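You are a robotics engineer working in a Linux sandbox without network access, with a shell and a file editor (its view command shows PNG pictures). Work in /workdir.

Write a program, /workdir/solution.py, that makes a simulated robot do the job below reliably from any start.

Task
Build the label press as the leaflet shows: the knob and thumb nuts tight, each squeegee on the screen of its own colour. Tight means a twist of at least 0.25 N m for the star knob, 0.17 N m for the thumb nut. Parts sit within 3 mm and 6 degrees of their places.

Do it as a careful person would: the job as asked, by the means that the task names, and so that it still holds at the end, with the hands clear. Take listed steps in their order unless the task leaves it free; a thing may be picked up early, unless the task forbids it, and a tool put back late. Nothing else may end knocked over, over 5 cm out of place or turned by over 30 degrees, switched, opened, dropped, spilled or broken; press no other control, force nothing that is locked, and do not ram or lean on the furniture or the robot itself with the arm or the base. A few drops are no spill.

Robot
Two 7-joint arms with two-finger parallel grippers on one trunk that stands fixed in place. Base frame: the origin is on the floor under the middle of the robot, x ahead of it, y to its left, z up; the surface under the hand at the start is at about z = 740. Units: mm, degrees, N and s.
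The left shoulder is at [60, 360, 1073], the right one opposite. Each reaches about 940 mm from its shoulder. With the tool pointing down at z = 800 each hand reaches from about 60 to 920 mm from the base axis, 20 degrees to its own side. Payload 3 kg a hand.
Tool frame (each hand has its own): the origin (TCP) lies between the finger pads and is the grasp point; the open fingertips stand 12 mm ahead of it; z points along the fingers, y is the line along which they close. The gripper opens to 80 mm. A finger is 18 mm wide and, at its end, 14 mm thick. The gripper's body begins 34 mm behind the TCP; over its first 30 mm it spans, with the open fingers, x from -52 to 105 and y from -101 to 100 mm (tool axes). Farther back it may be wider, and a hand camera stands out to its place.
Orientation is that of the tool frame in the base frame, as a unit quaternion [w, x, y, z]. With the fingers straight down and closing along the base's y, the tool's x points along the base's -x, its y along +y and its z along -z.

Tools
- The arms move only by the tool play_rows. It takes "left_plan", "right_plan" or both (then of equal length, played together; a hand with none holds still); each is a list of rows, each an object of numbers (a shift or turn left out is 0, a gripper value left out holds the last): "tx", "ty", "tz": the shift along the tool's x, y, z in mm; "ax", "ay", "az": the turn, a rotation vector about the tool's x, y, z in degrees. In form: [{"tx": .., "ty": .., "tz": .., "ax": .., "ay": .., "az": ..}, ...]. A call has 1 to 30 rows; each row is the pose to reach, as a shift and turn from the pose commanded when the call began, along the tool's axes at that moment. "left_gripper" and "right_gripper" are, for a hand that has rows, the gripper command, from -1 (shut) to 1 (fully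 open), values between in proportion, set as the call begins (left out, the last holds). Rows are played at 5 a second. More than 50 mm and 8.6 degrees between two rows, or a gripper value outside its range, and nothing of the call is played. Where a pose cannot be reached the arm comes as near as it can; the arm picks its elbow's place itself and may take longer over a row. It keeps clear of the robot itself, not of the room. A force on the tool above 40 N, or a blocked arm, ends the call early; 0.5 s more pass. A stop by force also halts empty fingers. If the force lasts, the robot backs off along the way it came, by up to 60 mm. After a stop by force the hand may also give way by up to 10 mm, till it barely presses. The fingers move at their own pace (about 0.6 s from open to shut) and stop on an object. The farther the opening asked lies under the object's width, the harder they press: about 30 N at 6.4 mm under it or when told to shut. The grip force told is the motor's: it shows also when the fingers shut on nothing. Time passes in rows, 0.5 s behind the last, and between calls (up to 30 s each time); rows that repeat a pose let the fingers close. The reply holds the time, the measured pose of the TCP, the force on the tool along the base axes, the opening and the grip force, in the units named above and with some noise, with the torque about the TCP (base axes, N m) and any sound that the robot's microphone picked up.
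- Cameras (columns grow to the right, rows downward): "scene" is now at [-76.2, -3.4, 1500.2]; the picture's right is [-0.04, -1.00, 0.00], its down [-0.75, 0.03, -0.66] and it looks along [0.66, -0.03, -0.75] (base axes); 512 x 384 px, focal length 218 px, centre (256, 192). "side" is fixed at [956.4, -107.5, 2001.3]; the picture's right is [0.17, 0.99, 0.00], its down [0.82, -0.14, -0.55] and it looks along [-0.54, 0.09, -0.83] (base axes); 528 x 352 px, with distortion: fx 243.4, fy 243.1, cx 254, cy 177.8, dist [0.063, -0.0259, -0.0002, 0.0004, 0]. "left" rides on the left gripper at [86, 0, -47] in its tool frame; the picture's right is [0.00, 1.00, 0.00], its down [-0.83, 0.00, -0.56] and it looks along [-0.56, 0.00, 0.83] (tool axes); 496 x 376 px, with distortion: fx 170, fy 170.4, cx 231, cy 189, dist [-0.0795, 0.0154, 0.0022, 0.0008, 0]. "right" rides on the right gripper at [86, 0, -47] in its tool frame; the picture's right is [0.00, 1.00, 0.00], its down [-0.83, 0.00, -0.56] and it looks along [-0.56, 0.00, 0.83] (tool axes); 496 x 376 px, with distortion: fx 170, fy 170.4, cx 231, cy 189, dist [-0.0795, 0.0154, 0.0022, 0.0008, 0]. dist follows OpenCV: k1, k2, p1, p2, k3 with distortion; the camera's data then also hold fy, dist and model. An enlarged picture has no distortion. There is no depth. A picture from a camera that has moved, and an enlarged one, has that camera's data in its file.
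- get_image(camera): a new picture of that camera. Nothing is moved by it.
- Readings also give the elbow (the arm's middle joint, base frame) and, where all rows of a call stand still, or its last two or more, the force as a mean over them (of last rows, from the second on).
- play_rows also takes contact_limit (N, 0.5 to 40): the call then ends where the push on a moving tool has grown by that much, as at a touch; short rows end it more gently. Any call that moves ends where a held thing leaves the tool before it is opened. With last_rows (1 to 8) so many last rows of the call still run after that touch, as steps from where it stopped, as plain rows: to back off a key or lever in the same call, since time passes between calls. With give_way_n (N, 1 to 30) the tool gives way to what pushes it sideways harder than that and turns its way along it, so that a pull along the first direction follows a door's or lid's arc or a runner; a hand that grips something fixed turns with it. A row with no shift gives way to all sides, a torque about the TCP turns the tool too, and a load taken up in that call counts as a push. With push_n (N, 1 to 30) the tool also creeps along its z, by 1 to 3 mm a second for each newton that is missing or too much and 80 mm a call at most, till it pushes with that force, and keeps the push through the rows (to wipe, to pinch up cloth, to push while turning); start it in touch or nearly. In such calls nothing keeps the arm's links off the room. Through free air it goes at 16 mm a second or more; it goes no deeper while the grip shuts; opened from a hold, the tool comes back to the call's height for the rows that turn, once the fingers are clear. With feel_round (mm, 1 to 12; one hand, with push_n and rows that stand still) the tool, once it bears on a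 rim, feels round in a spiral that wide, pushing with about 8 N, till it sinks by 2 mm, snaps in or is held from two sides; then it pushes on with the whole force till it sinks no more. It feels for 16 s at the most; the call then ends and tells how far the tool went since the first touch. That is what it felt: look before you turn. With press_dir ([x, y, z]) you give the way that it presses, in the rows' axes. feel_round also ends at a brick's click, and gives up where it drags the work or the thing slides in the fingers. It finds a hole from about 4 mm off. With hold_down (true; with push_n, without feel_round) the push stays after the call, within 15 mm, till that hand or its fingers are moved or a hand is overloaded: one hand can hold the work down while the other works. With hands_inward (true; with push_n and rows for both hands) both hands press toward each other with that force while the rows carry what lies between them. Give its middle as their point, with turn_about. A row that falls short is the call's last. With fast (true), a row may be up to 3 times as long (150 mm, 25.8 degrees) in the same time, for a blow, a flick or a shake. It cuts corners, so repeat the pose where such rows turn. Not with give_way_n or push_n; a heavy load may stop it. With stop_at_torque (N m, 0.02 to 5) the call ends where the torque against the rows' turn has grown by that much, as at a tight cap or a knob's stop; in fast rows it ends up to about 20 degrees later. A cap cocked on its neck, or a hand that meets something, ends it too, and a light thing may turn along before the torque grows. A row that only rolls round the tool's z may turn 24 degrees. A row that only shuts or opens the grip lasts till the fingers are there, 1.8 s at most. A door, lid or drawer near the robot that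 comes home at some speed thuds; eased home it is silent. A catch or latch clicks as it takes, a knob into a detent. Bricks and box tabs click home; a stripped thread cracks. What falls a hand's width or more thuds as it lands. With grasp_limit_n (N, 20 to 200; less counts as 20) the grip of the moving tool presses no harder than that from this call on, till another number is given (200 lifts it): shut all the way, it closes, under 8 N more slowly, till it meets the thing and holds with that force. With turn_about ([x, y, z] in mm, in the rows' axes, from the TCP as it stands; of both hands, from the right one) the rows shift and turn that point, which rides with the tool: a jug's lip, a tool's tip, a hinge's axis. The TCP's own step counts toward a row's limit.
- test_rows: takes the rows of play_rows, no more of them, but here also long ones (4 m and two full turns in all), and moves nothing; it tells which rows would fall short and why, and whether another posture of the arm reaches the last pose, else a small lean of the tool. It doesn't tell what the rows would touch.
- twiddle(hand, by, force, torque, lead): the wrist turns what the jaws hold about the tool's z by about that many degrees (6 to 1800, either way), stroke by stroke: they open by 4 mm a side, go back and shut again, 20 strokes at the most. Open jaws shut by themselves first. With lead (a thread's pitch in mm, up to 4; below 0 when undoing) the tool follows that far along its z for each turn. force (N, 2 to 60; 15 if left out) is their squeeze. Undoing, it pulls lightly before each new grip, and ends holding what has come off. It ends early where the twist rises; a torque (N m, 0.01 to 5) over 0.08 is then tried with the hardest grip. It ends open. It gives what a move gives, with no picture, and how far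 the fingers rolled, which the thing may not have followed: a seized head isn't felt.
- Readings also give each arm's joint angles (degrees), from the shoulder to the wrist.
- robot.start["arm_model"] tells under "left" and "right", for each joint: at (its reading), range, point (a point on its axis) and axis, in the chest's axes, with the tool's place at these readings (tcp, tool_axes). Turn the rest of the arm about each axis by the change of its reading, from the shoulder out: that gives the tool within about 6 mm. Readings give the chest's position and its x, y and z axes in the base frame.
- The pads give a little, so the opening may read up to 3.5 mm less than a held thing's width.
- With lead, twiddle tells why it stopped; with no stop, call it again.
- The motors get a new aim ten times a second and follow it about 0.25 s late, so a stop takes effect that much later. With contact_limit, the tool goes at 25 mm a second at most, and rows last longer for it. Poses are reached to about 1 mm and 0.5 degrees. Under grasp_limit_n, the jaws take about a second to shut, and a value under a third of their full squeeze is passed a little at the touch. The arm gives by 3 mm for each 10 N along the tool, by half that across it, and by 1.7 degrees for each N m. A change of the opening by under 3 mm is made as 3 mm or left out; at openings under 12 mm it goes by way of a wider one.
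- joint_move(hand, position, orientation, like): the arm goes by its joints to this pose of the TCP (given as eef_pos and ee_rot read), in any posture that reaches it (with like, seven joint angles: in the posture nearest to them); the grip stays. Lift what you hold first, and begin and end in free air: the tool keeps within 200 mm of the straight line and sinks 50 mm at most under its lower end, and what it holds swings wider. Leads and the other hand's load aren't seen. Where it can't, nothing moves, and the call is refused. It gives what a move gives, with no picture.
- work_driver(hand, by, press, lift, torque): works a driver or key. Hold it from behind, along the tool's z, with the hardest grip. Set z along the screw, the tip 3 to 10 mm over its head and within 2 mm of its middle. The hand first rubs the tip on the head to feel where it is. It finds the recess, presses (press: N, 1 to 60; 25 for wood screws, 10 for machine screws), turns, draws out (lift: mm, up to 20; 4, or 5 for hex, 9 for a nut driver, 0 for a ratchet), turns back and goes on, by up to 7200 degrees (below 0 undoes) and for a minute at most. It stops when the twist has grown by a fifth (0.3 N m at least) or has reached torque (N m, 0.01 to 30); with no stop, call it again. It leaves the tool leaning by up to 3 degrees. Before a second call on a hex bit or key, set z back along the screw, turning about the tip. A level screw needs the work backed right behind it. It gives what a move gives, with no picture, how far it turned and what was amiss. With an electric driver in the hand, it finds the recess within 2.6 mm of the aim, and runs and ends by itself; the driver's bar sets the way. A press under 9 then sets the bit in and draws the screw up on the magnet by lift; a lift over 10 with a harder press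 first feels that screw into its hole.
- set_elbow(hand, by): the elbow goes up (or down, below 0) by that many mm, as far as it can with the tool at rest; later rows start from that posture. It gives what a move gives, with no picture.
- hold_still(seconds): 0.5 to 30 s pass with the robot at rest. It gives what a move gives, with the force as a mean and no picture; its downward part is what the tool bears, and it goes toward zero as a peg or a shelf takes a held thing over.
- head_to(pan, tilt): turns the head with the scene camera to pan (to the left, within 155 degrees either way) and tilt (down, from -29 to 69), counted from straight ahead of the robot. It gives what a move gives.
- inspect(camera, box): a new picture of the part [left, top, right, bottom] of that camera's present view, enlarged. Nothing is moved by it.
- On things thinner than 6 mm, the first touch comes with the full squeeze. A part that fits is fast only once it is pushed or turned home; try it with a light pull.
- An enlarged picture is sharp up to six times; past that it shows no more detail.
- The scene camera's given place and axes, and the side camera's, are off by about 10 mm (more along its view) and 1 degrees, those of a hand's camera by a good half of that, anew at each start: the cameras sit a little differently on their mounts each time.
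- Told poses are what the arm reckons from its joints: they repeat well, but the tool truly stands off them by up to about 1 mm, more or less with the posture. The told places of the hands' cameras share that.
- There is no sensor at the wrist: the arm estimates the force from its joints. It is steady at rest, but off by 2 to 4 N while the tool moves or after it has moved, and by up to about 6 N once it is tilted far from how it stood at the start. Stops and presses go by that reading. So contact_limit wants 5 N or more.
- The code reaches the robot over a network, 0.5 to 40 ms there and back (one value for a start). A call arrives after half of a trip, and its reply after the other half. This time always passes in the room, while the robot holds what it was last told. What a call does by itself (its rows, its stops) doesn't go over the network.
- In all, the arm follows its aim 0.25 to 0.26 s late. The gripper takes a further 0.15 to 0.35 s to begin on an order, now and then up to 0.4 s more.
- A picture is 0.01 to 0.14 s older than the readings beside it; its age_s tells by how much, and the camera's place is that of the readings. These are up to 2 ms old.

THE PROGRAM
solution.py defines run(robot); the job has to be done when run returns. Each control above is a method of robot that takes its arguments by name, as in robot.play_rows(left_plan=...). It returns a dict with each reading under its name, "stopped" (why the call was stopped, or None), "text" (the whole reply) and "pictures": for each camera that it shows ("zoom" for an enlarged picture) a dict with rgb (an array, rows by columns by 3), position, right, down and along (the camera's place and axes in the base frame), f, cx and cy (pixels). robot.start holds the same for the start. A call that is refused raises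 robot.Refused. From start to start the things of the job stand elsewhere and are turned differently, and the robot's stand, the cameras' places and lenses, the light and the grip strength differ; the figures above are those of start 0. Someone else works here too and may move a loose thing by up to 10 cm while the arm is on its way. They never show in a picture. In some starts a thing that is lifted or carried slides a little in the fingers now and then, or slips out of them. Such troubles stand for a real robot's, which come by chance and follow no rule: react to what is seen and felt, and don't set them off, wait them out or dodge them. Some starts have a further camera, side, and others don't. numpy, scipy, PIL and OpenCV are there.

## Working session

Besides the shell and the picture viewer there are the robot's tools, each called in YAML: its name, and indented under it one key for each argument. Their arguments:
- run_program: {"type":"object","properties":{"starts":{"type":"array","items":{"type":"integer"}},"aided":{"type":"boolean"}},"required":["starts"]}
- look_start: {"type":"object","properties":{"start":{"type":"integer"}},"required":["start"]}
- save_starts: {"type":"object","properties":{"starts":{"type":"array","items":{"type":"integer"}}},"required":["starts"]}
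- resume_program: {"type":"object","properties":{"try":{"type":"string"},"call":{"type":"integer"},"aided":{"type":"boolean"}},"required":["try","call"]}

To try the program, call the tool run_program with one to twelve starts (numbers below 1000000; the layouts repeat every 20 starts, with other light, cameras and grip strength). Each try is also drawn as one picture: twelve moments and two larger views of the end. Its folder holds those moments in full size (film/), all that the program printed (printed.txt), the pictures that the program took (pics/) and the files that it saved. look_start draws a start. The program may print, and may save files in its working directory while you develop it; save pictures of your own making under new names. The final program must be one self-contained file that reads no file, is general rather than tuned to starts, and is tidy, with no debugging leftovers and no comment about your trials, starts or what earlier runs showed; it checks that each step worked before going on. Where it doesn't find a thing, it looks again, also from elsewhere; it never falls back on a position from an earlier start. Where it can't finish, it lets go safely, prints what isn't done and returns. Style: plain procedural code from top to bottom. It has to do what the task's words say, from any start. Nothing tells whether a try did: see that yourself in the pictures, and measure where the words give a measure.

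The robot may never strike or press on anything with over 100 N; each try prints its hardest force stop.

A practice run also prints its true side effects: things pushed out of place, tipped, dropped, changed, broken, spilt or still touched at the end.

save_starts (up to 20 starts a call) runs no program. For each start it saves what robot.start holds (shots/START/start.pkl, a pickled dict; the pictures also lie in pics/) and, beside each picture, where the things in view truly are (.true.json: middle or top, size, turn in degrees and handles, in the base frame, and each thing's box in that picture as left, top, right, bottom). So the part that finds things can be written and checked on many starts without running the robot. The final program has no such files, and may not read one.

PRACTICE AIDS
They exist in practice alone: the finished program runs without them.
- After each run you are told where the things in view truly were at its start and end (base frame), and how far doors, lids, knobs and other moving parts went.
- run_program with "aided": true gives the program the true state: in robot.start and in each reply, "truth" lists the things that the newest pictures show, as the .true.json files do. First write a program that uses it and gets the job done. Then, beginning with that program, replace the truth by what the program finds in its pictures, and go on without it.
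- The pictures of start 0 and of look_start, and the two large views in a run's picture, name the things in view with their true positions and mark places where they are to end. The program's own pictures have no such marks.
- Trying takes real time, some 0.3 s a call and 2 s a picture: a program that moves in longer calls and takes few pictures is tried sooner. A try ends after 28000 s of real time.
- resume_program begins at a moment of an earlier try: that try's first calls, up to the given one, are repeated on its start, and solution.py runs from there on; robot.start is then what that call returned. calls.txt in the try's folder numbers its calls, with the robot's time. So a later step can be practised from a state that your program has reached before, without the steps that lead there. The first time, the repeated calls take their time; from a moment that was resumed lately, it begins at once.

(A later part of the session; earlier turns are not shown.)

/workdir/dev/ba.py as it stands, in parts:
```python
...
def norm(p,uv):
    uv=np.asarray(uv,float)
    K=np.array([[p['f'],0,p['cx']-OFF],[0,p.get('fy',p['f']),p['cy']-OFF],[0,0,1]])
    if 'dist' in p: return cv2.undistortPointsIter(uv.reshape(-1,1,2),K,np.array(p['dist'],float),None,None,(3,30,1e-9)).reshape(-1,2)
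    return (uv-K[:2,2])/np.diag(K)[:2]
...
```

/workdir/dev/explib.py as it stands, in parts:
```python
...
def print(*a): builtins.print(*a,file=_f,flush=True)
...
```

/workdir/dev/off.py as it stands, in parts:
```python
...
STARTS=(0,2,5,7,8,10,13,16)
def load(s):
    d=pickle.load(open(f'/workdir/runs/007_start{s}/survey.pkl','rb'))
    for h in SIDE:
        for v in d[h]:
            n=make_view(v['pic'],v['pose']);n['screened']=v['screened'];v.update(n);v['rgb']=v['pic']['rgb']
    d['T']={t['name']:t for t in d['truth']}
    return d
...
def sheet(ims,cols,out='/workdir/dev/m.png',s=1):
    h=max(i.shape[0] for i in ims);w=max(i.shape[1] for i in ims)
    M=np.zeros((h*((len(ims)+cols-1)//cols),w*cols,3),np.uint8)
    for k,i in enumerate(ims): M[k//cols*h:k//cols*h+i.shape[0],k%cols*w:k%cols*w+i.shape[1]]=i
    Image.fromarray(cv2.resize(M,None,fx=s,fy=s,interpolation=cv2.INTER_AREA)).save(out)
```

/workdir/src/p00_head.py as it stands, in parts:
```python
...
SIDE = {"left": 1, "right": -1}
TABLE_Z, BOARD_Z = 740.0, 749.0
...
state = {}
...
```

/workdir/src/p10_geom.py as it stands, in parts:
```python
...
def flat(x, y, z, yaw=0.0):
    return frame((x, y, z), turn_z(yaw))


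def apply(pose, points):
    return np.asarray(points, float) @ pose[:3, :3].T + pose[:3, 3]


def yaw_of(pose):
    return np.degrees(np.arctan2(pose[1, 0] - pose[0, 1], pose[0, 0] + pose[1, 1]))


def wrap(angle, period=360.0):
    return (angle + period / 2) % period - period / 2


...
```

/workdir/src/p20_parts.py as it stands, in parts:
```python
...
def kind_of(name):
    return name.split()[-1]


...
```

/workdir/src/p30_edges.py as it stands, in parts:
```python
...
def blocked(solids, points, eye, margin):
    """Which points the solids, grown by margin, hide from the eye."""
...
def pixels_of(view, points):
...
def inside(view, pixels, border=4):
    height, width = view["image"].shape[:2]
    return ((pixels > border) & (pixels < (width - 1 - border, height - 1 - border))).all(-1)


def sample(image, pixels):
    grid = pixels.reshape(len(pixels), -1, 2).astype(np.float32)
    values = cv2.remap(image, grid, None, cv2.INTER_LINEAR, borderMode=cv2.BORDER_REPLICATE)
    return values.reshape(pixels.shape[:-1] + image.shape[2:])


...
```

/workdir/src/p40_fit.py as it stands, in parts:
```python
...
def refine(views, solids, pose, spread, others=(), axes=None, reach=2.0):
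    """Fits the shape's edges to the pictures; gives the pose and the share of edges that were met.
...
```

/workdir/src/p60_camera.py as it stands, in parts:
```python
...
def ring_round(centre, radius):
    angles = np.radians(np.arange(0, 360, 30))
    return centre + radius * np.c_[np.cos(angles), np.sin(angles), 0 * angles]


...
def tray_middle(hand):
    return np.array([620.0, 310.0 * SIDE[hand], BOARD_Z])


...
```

View /workdir/start0/pics/000_scene.png

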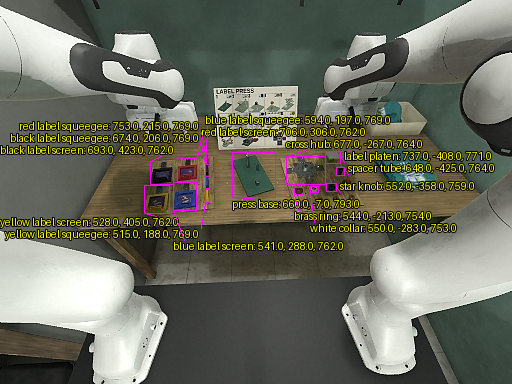

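```bash
cd /workdir && cat dev/e4.py dev/t1.py; cat > dev/t3.py <<'E'
exec(open('/workdir/dev/off.py').read())
ims=[]
for s in (0,5,13):
    d=load(s)
    ims+= [d['right'][0]['rgb'],d['left'][0]['rgb'],d['right'][8]['rgb']]
    print(d['right'][0]['rgb'].shape, d.keys())
for t in d['truth']: print(t)
sheet(ims,3,s=1)
E
python3 dev/t3.py
```

```text
def run(robot):
    import pickle
    state.update(robot=robot, readings=robot.start, settled=True, mount={}, wide={})
    for hand in SIDE:
        p = robot.start["pictures"][hand]
        axes = tool_of(hand)[:3, :3].T @ np.array([p["right"], p["down"], p["along"]]).T
        state["mount"][hand] = frame((86, 0, -47), Rotation.from_matrix(axes).as_matrix())
        state["wide"][hand] = make_view(p, None)
    global make_view_0
    out = {"mount": state["mount"], "truth": robot.start.get("truth")}
    mv = make_view
    def keep(p, pose): return dict(mv(p, pose), pic=p)
    globals()["make_view"] = keep
    park("left")
    for hand in ("right", "left"):
        vs = survey(hand)
        for w in (30, 0):
            set_jaws(hand, w)
            vs.append(photograph(hand, apply(tool_of(hand), ring_round(np.zeros(3), 42))))
            vs[-1]["w"] = reading(hand, "gripper_width")
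        if hand == "right":
            travel(hand, viewpoint(hand, np.array([630, 0, 750.]), 300, 20, 15))
            vs.append(photograph(hand, ring_round(np.array([630, 0, 750.]), 200)))
        park(hand)
        for v in vs: del v["image"]
        out[hand] = vs
    out["leaflet"] = act("inspect", camera="scene", box=[190, 60, 330, 200])["pictures"]["zoom"]
    pickle.dump(out, open("survey.pkl", "wb"))
from off import *
ims=[];M={}
for s in STARTS:
    d=load(s)
    for h in SIDE:
        t=time.time();m,n=mount_from_texture(d[h][:6],tray_middle(h),d['mount'][h]);e=inv(d['mount'][h])@m;M[s,h]=m
        print(s,h,n,m[:3,3].round(2),Rotation.from_matrix(e[:3,:3]).as_rotvec(degrees=True).round(2),round(time.time()-t,1),[round(v['grain'],1) for v in d[h][:1]+d[h][6:7]])
    if s in(2,7,10,13): ims+=[d['right'][0]['rgb'],d['left'][0]['rgb'],d['left'][6]['rgb'],d['leaflet']['rgb']]
pickle.dump(M,open('mounts.pkl','wb'))
sheet(ims,4,s=0.82)
(375, 496, 3) dict_keys(['mount', 'truth', 'right', 'left', 'leaflet', 'T'])
(375, 496, 3) dict_keys(['mount', 'truth', 'right', 'left', 'leaflet', 'T'])
(375, 496, 3) dict_keys(['mount', 'truth', 'right', 'left', 'leaflet', 'T'])
{'name': 'press base', 'centre': [643.0, 2.0, 793.0], 'size': [130.0, 250.0, 106.0], 'yaw': -59.0, 'tilt': 0, 'foot_top_z': [740.0, 846.0]}
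{'name': 'label platen', 'centre': [741.0, -433.0, 771.0], 'size': [56.0, 56.0, 44.0], 'yaw': -88.0, 'tilt': 0, 'foot_top_z': [749.0, 793.0]}
{'name': 'spacer tube', 'centre': [652.0, -446.0, 764.0], 'size': [28.0, 28.0, 30.0], 'yaw': -88.0, 'tilt': 0, 'foot_top_z': [749.0, 779.0]}
{'name': 'brass ring', 'centre': [559.0, -229.0, 754.0], 'size': [38.0, 38.0, 10.0], 'yaw': -88.0, 'tilt': 0, 'foot_top_z': [749.0, 759.0]}
{'name': 'white collar', 'centre': [561.0, -299.0, 753.0], 'size': [32.0, 32.0, 8.0], 'yaw': -88.0, 'tilt': 0, 'foot_top_z': [749.0, 757.0]}
{'name': 'cross hub', 'centre': [689.0, -290.0, 764.0], 'size': [184.0, 184.0, 30.0], 'yaw': -88.0, 'tilt': 0, 'foot_top_z': [749.0, 779.0]}
{'name': 'lock pin', 'centre': [572.0, -449.0, 774.0], 'size': [16.0, 16.0, 46.0], 'yaw': -88.0, 'tilt': 0, 'foot_top_z': [751.0, 797.0]}
{'name': 'black label screen', 'centre': [695.0, 432.0, 762.0], 'size': [90.0, 144.0, 27.0], 'yaw': -86.0, 'tilt': 0, 'foot_top_z': [749.0, 776.0]}
{'name': 'black label squeegee', 'centre': [666.0, 215.0, 769.0], 'size': [54.0, 14.0, 38.0], 'yaw': 4.0, 'tilt': 0, 'foot_top_z': [750.0, 788.0]}
{'name': 'red label screen', 'centre': [703.0, 314.0, 762.0], 'size': [90.0, 144.0, 27.0], 'yaw': -86.0, 'tilt': 0, 'foot_top_z': [749.0, 776.0]}
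{'name': 'red label squeegee', 'centre': [746.0, 221.0, 769.0], 'size': [54.0, 14.0, 38.0], 'yaw': 4.0, 'tilt': 0, 'foot_top_z': [750.0, 788.0]}
{'name': 'yellow label screen', 'centre': [529.0, 421.0, 762.0], 'size': [90.0, 144.0, 27.0], 'yaw': -86.0, 'tilt': 0, 'foot_top_z': [749.0, 776.0]}
{'name': 'yellow label squeegee', 'centre': [506.0, 205.0, 769.0], 'size': [54.0, 14.0, 38.0], 'yaw': 4.0, 'tilt': 0, 'foot_top_z': [750.0, 788.0]}
{'name': 'blue label screen', 'centre': [537.0, 303.0, 762.0], 'size': [90.0, 144.0, 27.0], 'yaw': -86.0, 'tilt': 0, 'foot_top_z': [749.0, 776.0]}
{'name': 'blue label squeegee', 'centre': [586.0, 210.0, 769.0], 'size': [54.0, 14.0, 38.0], 'yaw': 4.0, 'tilt': 0, 'foot_top_z': [750.0, 788.0]}
{'name': 'star knob', 'centre': [559.0, -374.0, 759.0], 'size': [38.0, 38.0, 20.0], 'yaw': -88.0, 'tilt': 0, 'foot_top_z': [749.0, 769.0]}
```

View /workdir/dev/m.png

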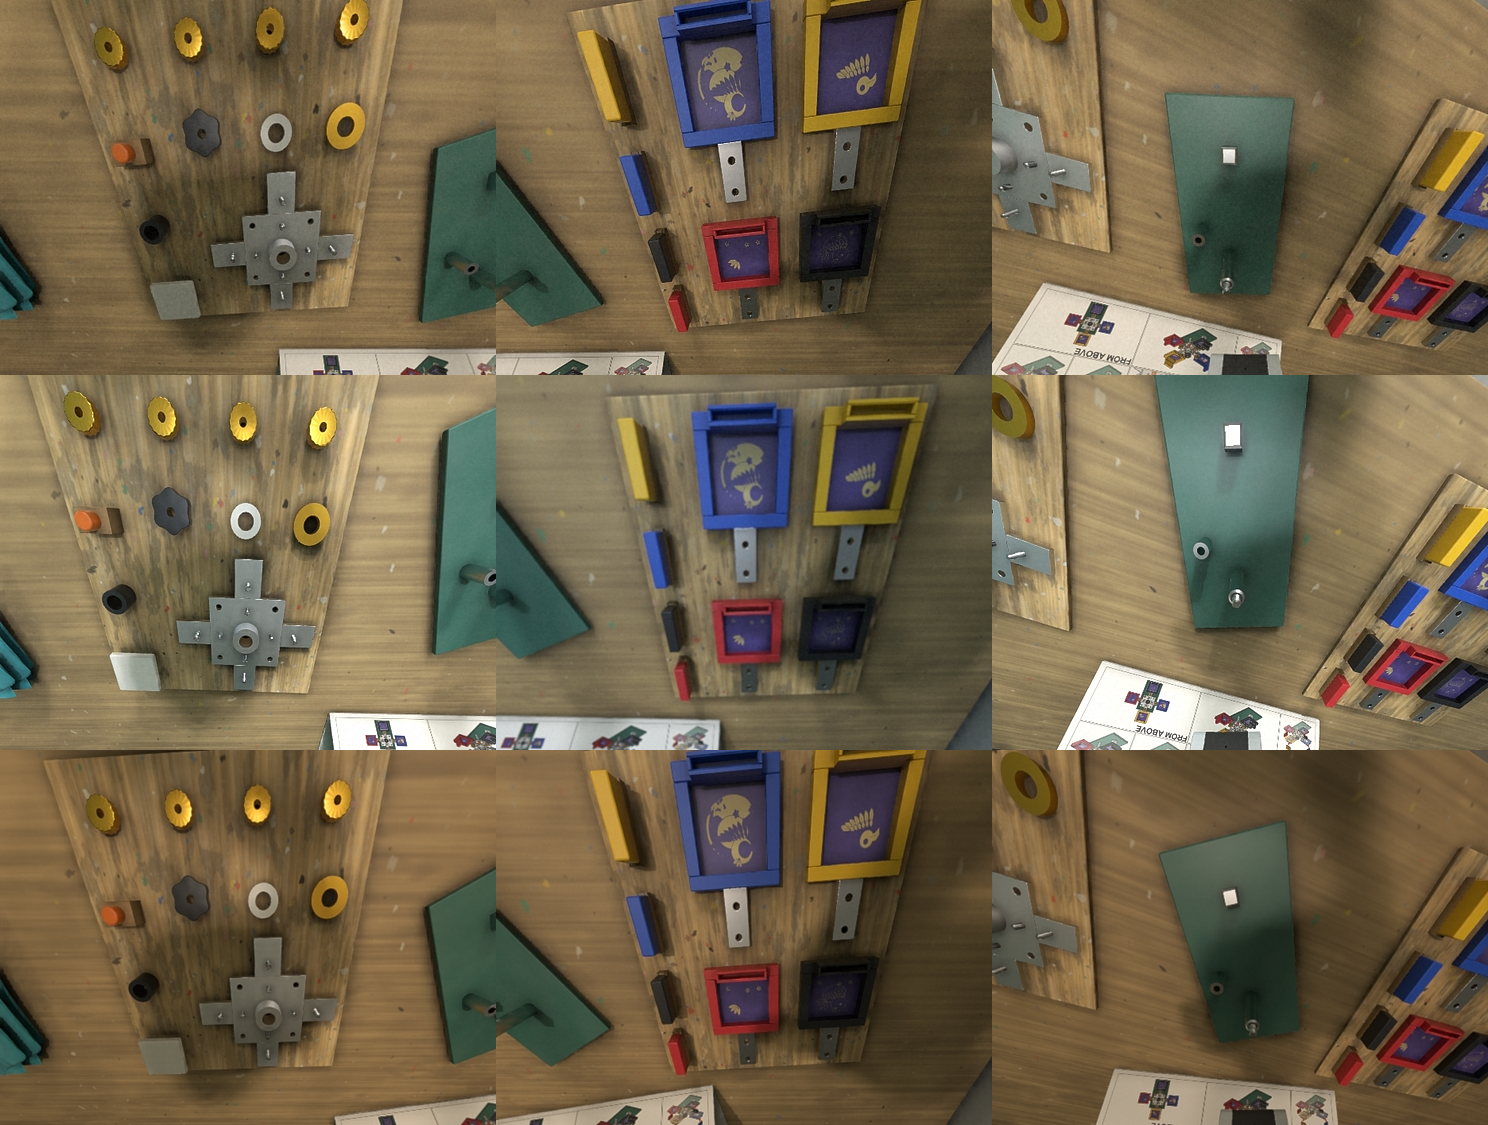

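```bash
cd /workdir && cat >> dev/off.py <<'E'
NAMES={'press base':'base','label platen':'platen','spacer tube':'spacer','brass ring':'ring','white collar':'collar','cross hub':'hub','lock pin':'pin','star knob':'knob','thumb nut':'nut'}
def short(n): return NAMES.get(n,n.replace(' label',''))
def true_pose(t): return flat(t['centre'][0],t['centre'][1],t['foot_top_z'][0],t['yaw'])
def cal(s):
    d=load(s);M=pickle.load(open('/workdir/dev/mounts.pkl','rb'))
    for h in SIDE:
        for v in d[h]: v['pose']=v['tool']@M[s,h]
    d['P']={short(t['name']):true_pose(t) for t in d['truth']}
    return d
E
cat > dev/t3.py <<'E'
exec(open('/workdir/dev/off.py').read())
import collections
S=collections.defaultdict(list)
def ringpts(r,z,n=16): return ring_round(np.array([0,0,z]),r)
FACE={'base':np.array([(x,y,10) for x in(-45,-20,50) for y in(-110,-40,-10,90,110)]),'platen':ringpts(16,44),'spacer':ringpts(11.3,30),'ring':ringpts(14,10),'collar':ringpts(12,8),
'hub':np.array([(a*x,a*y,8) for x,y in QUARTERS for a in (50,80)]+[(22*x,22*y,8) for x in(-1,1) for y in (-1,1)]),'pin':ringpts(4,46),'knob':ringpts(11,20),'nut':ringpts(7,16),
'screen':np.array([(x,y,14) for x in(-39,39) for y in(-50,-30,-10,10)]+[(-20,10,14),(0,10,14),(20,10,14)]),'squeegee':np.array([(x,0,38) for x in range(-20,21,5)])}
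for s in STARTS:
    d=cal(s)
    print(s,[ (t['centre'],t['size']) for t in d['truth'] if 'nut' in t['name']])
    for h in SIDE:
        for v in d[h][:6]+d[h][8:]:
            L=np.log(v['image']+8);wood=np.median(L.reshape(-1,3),0)
            for n,p in d['P'].items():
                P=apply(p,FACE[kind_of(n)]);u=pixels_of(v,P)
                if not inside(v,u).all() or blocked(v['screened'][0][0],apply(inv(v['tool']),P),apply(inv(v['tool']),v['pose'][:3,3]),2).any(): continue
                if apply(inv(v['pose']),P)[:,2].min()<50: continue
                c=np.median(sample(L,u)-wood,0)
                S[n].append((c[0]-c[1],c[2]-c[1],c.mean()))
            c=(L-wood).reshape(-1,3)
            S['woodcol'].append((wood[0]-wood[1],wood[2]-wood[1],wood.mean()))
for n,a in S.items():
    a=np.array(a);print(f'{n:16}',len(a),*[np.percentile(a[:,i],[0,10,50,90,100]).round(2) for i in range(3)])
E
python3 dev/t3.py
```

```text
0 []
2 []
5 []
7 []
8 []
10 []
13 []
16 []
black screen     37 [-0.21 -0.19 -0.17 -0.14 -0.12] [0.12 0.15 0.17 0.2  0.23] [-1.15 -1.07 -0.9  -0.82 -0.8 ]
black squeegee   54 [-0.22 -0.19 -0.14 -0.11 -0.09] [0.15 0.18 0.21 0.26 0.29] [-0.82 -0.78 -0.5  -0.05  0.06]
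red screen       56 [0.7  0.82 0.97 1.01 1.04] [0.18 0.21 0.24 0.3  0.32] [-0.59 -0.32 -0.12  0.08  0.15]
red squeegee     47 [0.83 0.87 0.98 1.02 1.05] [0.19 0.21 0.24 0.3  0.32] [-0.27 -0.25 -0.07  0.12  0.17]
yellow screen    28 [-0.01  0.    0.06  0.11  0.12] [-1.04 -1.01 -0.94 -0.86 -0.82] [-0.45 -0.43 -0.1   0.13  0.21]
yellow squeegee  35 [0.03 0.05 0.07 0.09 0.09] [-1.04 -0.92 -0.75 -0.55 -0.52] [0.12 0.18 0.51 0.57 0.59]
blue screen      45 [-0.66 -0.6  -0.39 -0.34 -0.3 ] [0.68 0.72 0.78 0.9  0.94] [-0.54 -0.23  0.13  0.33  0.38]
blue squeegee    56 [-0.67 -0.64 -0.46 -0.38 -0.34] [0.7  0.76 0.82 0.96 1.01] [-0.24 -0.18  0.17  0.3   0.34]
woodcol          104 [0.03 0.07 0.12 0.18 0.24] [-0.39 -0.34 -0.25 -0.16 -0.09] [4.17 4.32 4.5  4.76 4.92]
platen           29 [-0.17 -0.17 -0.13 -0.12 -0.12] [0.17 0.19 0.21 0.24 0.25] [0.08 0.11 0.47 0.58 0.59]
spacer           44 [-0.2  -0.19 -0.17 -0.14 -0.12] [0.18 0.21 0.25 0.28 0.28] [-1.1  -1.04 -0.86 -0.67 -0.58]
ring             53 [0.02 0.08 0.11 0.12 0.14] [-0.91 -0.79 -0.74 -0.68 -0.65] [-0.74 -0.61 -0.24 -0.05  0.18]
collar           48 [-0.17 -0.16 -0.14 -0.12 -0.11] [0.18 0.2  0.22 0.24 0.24] [0.09 0.17 0.35 0.6  0.69]
hub              48 [-0.23 -0.2  -0.15 -0.13 -0.11] [0.2  0.22 0.24 0.27 0.3 ] [-0.08 -0.02  0.07  0.33  0.34]
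pin              42 [0.37 0.41 0.46 0.49 0.51] [-0.51 -0.48 -0.37 -0.21 -0.09] [-0.54 -0.44 -0.12 -0.02  0.2 ]
knob             48 [-0.26 -0.24 -0.16 -0.13 -0.12] [0.22 0.24 0.27 0.3  0.31] [-1.22 -1.14 -0.88 -0.14 -0.06]
base             8 [-0.48 -0.48 -0.47 -0.42 -0.4 ] [0.11 0.11 0.12 0.14 0.17] [-0.61 -0.57 -0.47 -0.31 -0.29]
```

```bash
cd /workdir && cat >> src/p10_geom.py <<'E'


def distance_to(solids, points):
    """How far each point lies from the nearest solid; below 0 inside one."""
    nearest = np.full(len(points), np.inf)
    for solid in solids:
        if solid[0] == "hole":
            continue
        if solid[0] == "box":
            over = np.maximum(solid[1] - points, points - solid[2])
        else:
            centre, radius = solid[1:3] if solid[0] == "rod" else (0, solid[1] - solid[2] / 3)
            over = np.c_[norm(points[:, :2] - centre, axis=1) - radius,
                         np.maximum(solid[-2] - points[:, 2], points[:, 2] - solid[-1])]
        nearest = np.minimum(nearest, norm(np.maximum(over, 0), axis=1) + np.minimum(over.max(1), 0))
    return nearest
E
cat > src/p70_find.py <<'E'


# ---------------------------------------------------------------- finding parts by colour and outline

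# Colours as log(red / green) and log(blue / green), each less that of the table's wood.
TINTS = {"wood": (0.0, 0.0), "grey": (-0.15, 0.22), "red": (0.95, 0.24), "yellow": (0.08, -0.75),
         "blue": (-0.45, 0.8), "orange": (0.46, -0.37), "green": (-0.45, 0.12), "violet": (0.0, 0.6)}
PAINT = {"base": "green", "platen": "light", "spacer": "black", "ring": "yellow", "collar": "light", "hub": "grey",
         "pin": "orange", "knob": "grey", "nut": "yellow"}
OUTLINE_LEVEL = {"base": 9, "platen": 42, "spacer": 29, "ring": 9, "collar": 7, "hub": 7, "pin": 44, "knob": 19,
                 "nut": 15, "screen": 13, "squeegee": 36}
CELL = 1.5


def paint_map(view, name):
    """How much each pixel looks like this part's colour, from 0 to 1."""
    paint = PAINT.get(kind_of(name), name.split()[0])
    if paint not in view:
        logs = np.log(view["image"] + 8) - view["wood"]
        nearness = {tint: (1e-3 + ((logs[..., ::2] - logs[..., 1:2] - centre) ** 2).sum(2)) ** -2
                    for tint, centre in TINTS.items()}
        shade = {"black": 0.3 - 1.5 * logs.mean(2), "light": 1.0 + 1.5 * logs.mean(2)}.get(paint, 1.0)
        share = nearness.get(paint, nearness["grey"]) / sum(nearness.values())
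        view[paint] = (share * np.clip(shade, 0, 1)).astype(np.float32)
    return view[paint]


def level_grid(centre, reach, z):
    steps = CELL * np.arange(-int(reach / CELL), int(reach / CELL) + 1)
    x, y = np.meshgrid(centre[0] + steps, centre[1] + steps)
    return np.c_[x.ravel(), y.ravel(), np.full(x.size, z)], x.shape


def paint_at(views, name, points, shape):
    """How well the views agree that these points have the part's colour; NaN where none shows them."""
    values = []
    for view in views:
        pixels = pixels_of(view, points)
        shown = inside(view, pixels, 1)
        for solids, place, margin in view["screened"]:
            shown[shown] = ~blocked(solids, apply(inv(place), points[shown]), apply(inv(place), view["pose"][:3, 3]), margin)
        values.append(np.ma.masked_array(sample(paint_map(view, name), pixels.reshape(shape + (2,))), ~shown.reshape(shape)))
    values = np.ma.stack(values)
    return (values.mean(0) * (0.4 + 0.6 * np.sqrt(values.min(0)))).filled(0.0)


def outline_kernel(kind, pose, level):
    """Weights that sum the colour inside the part's cross-section, less that in a band round it."""
    points, shape = level_grid((0, 0), RADIUS[kind] + 8, level)
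    points = apply(inv(pose), points)
    solid = distance_to(SOLIDS[kind], points) < 0
    for _, centre, radius, _ in (s for s in SOLIDS[kind] if s[0] == "hole" and s[3] < points[0, 2] + 3):
        solid &= norm(points[:, :2] - centre, axis=1) > radius
    solid = solid.reshape(shape).astype(np.float32)
    band = cv2.dilate(solid, cv2.getStructuringElement(cv2.MORPH_ELLIPSE, (7, 7))) - solid
    return solid / solid.sum() - band / band.sum()


def others_than(*names, margin=0.5):
    return [(SOLIDS[kind_of(name)], pose, margin) for name, pose in state["pose"].items() if name not in names]


def outline_matches(views, name, centre, reach, floor):
    """The few poses on this floor at which the part's colour and outline fit best, with their scores."""
    kind, level = kind_of(name), OUTLINE_LEVEL[kind_of(name)]
    points, shape = level_grid(centre, reach + RADIUS[kind], floor + level)
    paint = paint_at(views, name, points, shape).astype(np.float32)
    for solids, pose, _ in others_than(name):
        near = norm(points[:, :2] - pose[:2, 3], axis=1) < 150
        paint.ravel()[np.flatnonzero(near)[distance_to(solids, apply(inv(pose), points[near])) < 2]] = 0
    yaws = np.arange(0, PERIOD.get(kind, 1), min(15.0, 250 / RADIUS[kind]))
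    scores = np.array([cv2.filter2D(paint, -1, outline_kernel(kind, flat(0, 0, 0, yaw), level),
                                    borderType=cv2.BORDER_CONSTANT).ravel() for yaw in yaws])
    matches = []
    for _ in range(3):
        turn, cell = np.unravel_index(scores.argmax(), scores.shape)
        matches.append((scores[turn, cell], flat(*points[cell, :2], floor, yaws[turn])))
        alike = np.abs(wrap(yaws - yaws[turn])) < (60 if PERIOD.get(kind) == 360 else 360)
        scores[np.ix_(alike, norm(points - points[cell], axis=1) < RADIUS[kind])] = -1
    return matches


def locate(views, name, centre, reach, floor):
    """The part's best pose in these views, and how sure that is."""
    found = []
    for score, pose in outline_matches(views, name, centre, reach, floor):
        pose, support = refine(views, SOLIDS[kind_of(name)], pose, (4, 4, 1, 0.01, 0.01, 5), others_than(name), reach=4.0)
        found.append((max(score, 0) ** 0.5 * support, pose, score, support))
    return sorted(found, key=lambda f: -f[0])
E
cat > dev/t4.py <<'E'
exec(open('/workdir/dev/off.py').read())
ORDER={'right':['hub','platen','knob','ring','collar','spacer','pin','a nut','b nut','c nut','d nut'],'left':[c+' screen' for c in COLOURS]+[c+' squeegee' for c in COLOURS]}
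for s in map(int,sys.argv[1:]):
    d=cal(s);state['pose']={};t=time.time()
    for h in SIDE:
        V=d[h][:6]
        wood=np.median([np.median(np.log(v['image']+8).reshape(-1,3),0) for v in V],0)
        for v in d[h]: v['wood']=wood
        for n in ORDER[h]+['base']*(h=='right'):
            if n=='base': F=locate(d[h][8:],n,(630,0),150,TABLE_Z)
            else: F=locate(V,n,tray_middle(h),220,BOARD_Z+{'pin':2,'squeegee':1}.get(kind_of(n),0))
            p=F[0][1];state['pose'][n]=p
            e=''
            if n in d['P']: e=(p-d['P'][n])[:3,3].round(1),round(wrap(yaw_of(p)-yaw_of(d['P'][n]),PERIOD.get(kind_of(n),1e-3)),1)
            else: e=p[:3,3].round(1)
            print(s,f'{n:16}',*[f'{f[2]:5.2f}/{f[3]:.2f}' for f in F],e)
    print(time.time()-t)
E
nproc; python3 dev/t4.py 0 5
```

```text
2
0 yellow screen     0.65/0.83  0.63/0.61  0.61/0.45 (array([-0.4, -0.4,  0. ]), np.float64(0.7))
0 blue screen       0.65/0.82  0.64/0.56  0.63/0.37 (array([ 0.5, -0.6, -0.1]), np.float64(0.6))
0 black screen      0.57/0.55  0.58/0.43  0.57/0.41 (array([-56.5,  -5.9,   0.6]), np.float64(-179.3))
0 red screen        0.70/0.84  0.68/0.63  0.65/0.44 (array([-0.2,  0.6,  0.4]), np.float64(0.7))
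0 yellow squeegee   0.61/0.74  0.38/0.29  0.23/0.25 (array([ 0.8, -0.3, -0. ]), np.float64(0.7))
0 blue squeegee     0.83/0.82  0.30/0.52  0.29/0.48 (array([1.3, 0.1, 0.4]), np.float64(0.6))
0 black squeegee    0.53/0.81  0.21/0.45  0.28/0.24 (array([0.5, 0.4, 0.7]), np.float64(0.5))
0 red squeegee      0.77/0.78  0.33/0.50  0.30/0.44 (array([0.8, 0.6, 0.5]), np.float64(0.6))
0 hub               0.79/0.78  0.38/0.29  0.40/0.27 (array([-0.9, -0.2, -0.2]), np.float64(0.6))
0 platen            0.82/0.95  0.57/0.48  0.59/0.39 (array([-0.1,  1. ,  0.1]), np.float64(0.4))
0 knob              0.80/0.84  0.46/0.47  0.44/0.37 (array([-0.7, -1.6,  0.4]), np.float64(29.8))
0 ring              0.77/0.94  0.17/0.42  0.18/0.35 (array([-1.5, -1.8, -0.1]), np.float64(0.0))
0 collar            0.85/0.90  0.31/0.42  0.38/0.35 (array([-0.7, -1.5,  0.2]), np.float64(0.0))
0 spacer            0.68/0.90  0.26/0.17  0.25/0.18 (array([ 0.5, -0.7, -0. ]), np.float64(0.0))
0 pin               0.81/0.55  0.14/0.38  0.14/0.30 (array([ 0.9, -1.4,  0.2]), np.float64(-0.0))
0 a nut             0.69/0.85  0.73/0.81  0.72/0.81 [ 471.2 -226.4  748.9]
0 b nut             0.73/0.81  0.72/0.81  0.65/0.82 [ 484.9 -365.9  749.4]
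0 c nut             0.72/0.81  0.65/0.82  0.20/0.27 [ 491.4 -435.8  749.2]
0 d nut             0.65/0.82  0.16/0.32  0.20/0.27 [ 477.8 -296.3  749.1]
0 base              0.80/0.61  0.80/0.50  0.30/0.23 (array([ 0.8, -1. ,  0.4]), np.float64(0.7))
29.575168132781982
5 yellow screen     0.68/0.76  0.68/0.54  0.66/0.44 (array([-0.2,  0.3, -1.1]), np.float64(0.1))
5 blue screen       0.68/0.73  0.68/0.50  0.66/0.41 (array([-1.1, -0.1, -1.2]), np.float64(0.0))
5 black screen      0.59/0.65  0.59/0.53  0.56/0.39 (array([ 0.3,  0.7, -2.1]), np.float64(0.2))
5 red screen        0.68/0.74  0.67/0.58  0.64/0.43 (array([-0.5,  0. , -2. ]), np.float64(-0.0))
5 yellow squeegee   0.73/0.79  0.25/0.56  0.27/0.44 (array([-1.3,  0.1, -0.5]), np.float64(0.5))
5 blue squeegee     0.81/0.86  0.29/0.57  0.29/0.56 (array([-1. , -0.5, -0.7]), np.float64(0.1))
5 black squeegee    0.63/0.81  0.45/0.16  0.37/0.13 (array([-1.1,  0.1, -0.7]), np.float64(-0.2))
5 red squeegee      0.74/0.79  0.30/0.51  0.27/0.47 (array([-0.3, -0.5, -0.9]), np.float64(-0.3))
5 hub               0.79/0.77  0.51/0.37  0.41/0.29 (array([-1.2, -0.2, -0.6]), np.float64(0.4))
5 platen            0.84/0.91  0.50/0.58  0.48/0.46 (array([ 0. ,  0.4, -0.1]), np.float64(0.3))
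5 knob              0.76/0.79  0.44/0.46  0.37/0.35 (array([-0.4, -0.8, -0.3]), np.float64(-29.5))
5 ring              0.75/0.92  0.19/0.40  0.15/0.35 (array([-0.6, -1.8, -0.3]), np.float64(-0.0))
5 collar            0.88/0.89  0.33/0.42  0.32/0.35 (array([-0.8, -1.3, -0.2]), np.float64(0.0))
5 spacer            0.71/0.94  0.26/0.28  0.26/0.15 (array([-0. , -0.6, -0.2]), np.float64(0.0))
5 pin               0.76/0.47  0.18/0.35  0.14/0.31 (array([ 0. , -1.1,  0.1]), np.float64(-0.0))
5 a nut             0.71/0.78  0.68/0.79  0.73/0.73 [ 485.  -376.6  748.7]
5 b nut             0.68/0.79  0.65/0.79  0.73/0.73 [ 491.5 -237.4  748.9]
5 c nut             0.65/0.79  0.73/0.73  0.20/0.25 [ 488.2 -307.1  748.8]
5 d nut             0.73/0.73  0.18/0.37  0.20/0.25 [ 481.7 -446.6  748.8]
5 base              0.82/0.69  0.82/0.48  0.31/0.25 (array([ 1.9, -1.2, -0.6]), np.float64(0.5))
29.408387660980225
```

```bash
cd /workdir && cat > dev/t5.py <<'E'
exec(open('/workdir/dev/off.py').read())
ims=[]
for s in (0,5):
    d=cal(s);state['pose']={}
    for h,names in (('left',['black screen','yellow screen','blue screen']),('right',['hub','nut','collar'])):
        V=d[h][:6]
        wood=np.median([np.median(np.log(v['image']+8).reshape(-1,3),0) for v in V],0)
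        for v in d[h]: v['wood']=wood
        for n in names:
            P,sh=level_grid(tray_middle(h),240,749+OUTLINE_LEVEL[kind_of(n)])
            ims.append(cv2.cvtColor((255*paint_at(V,n,P,sh)).astype(np.uint8),cv2.COLOR_GRAY2RGB))
sheet(ims,6,s=0.8)
E
python3 dev/t5.py
```

```text
(no output)
```

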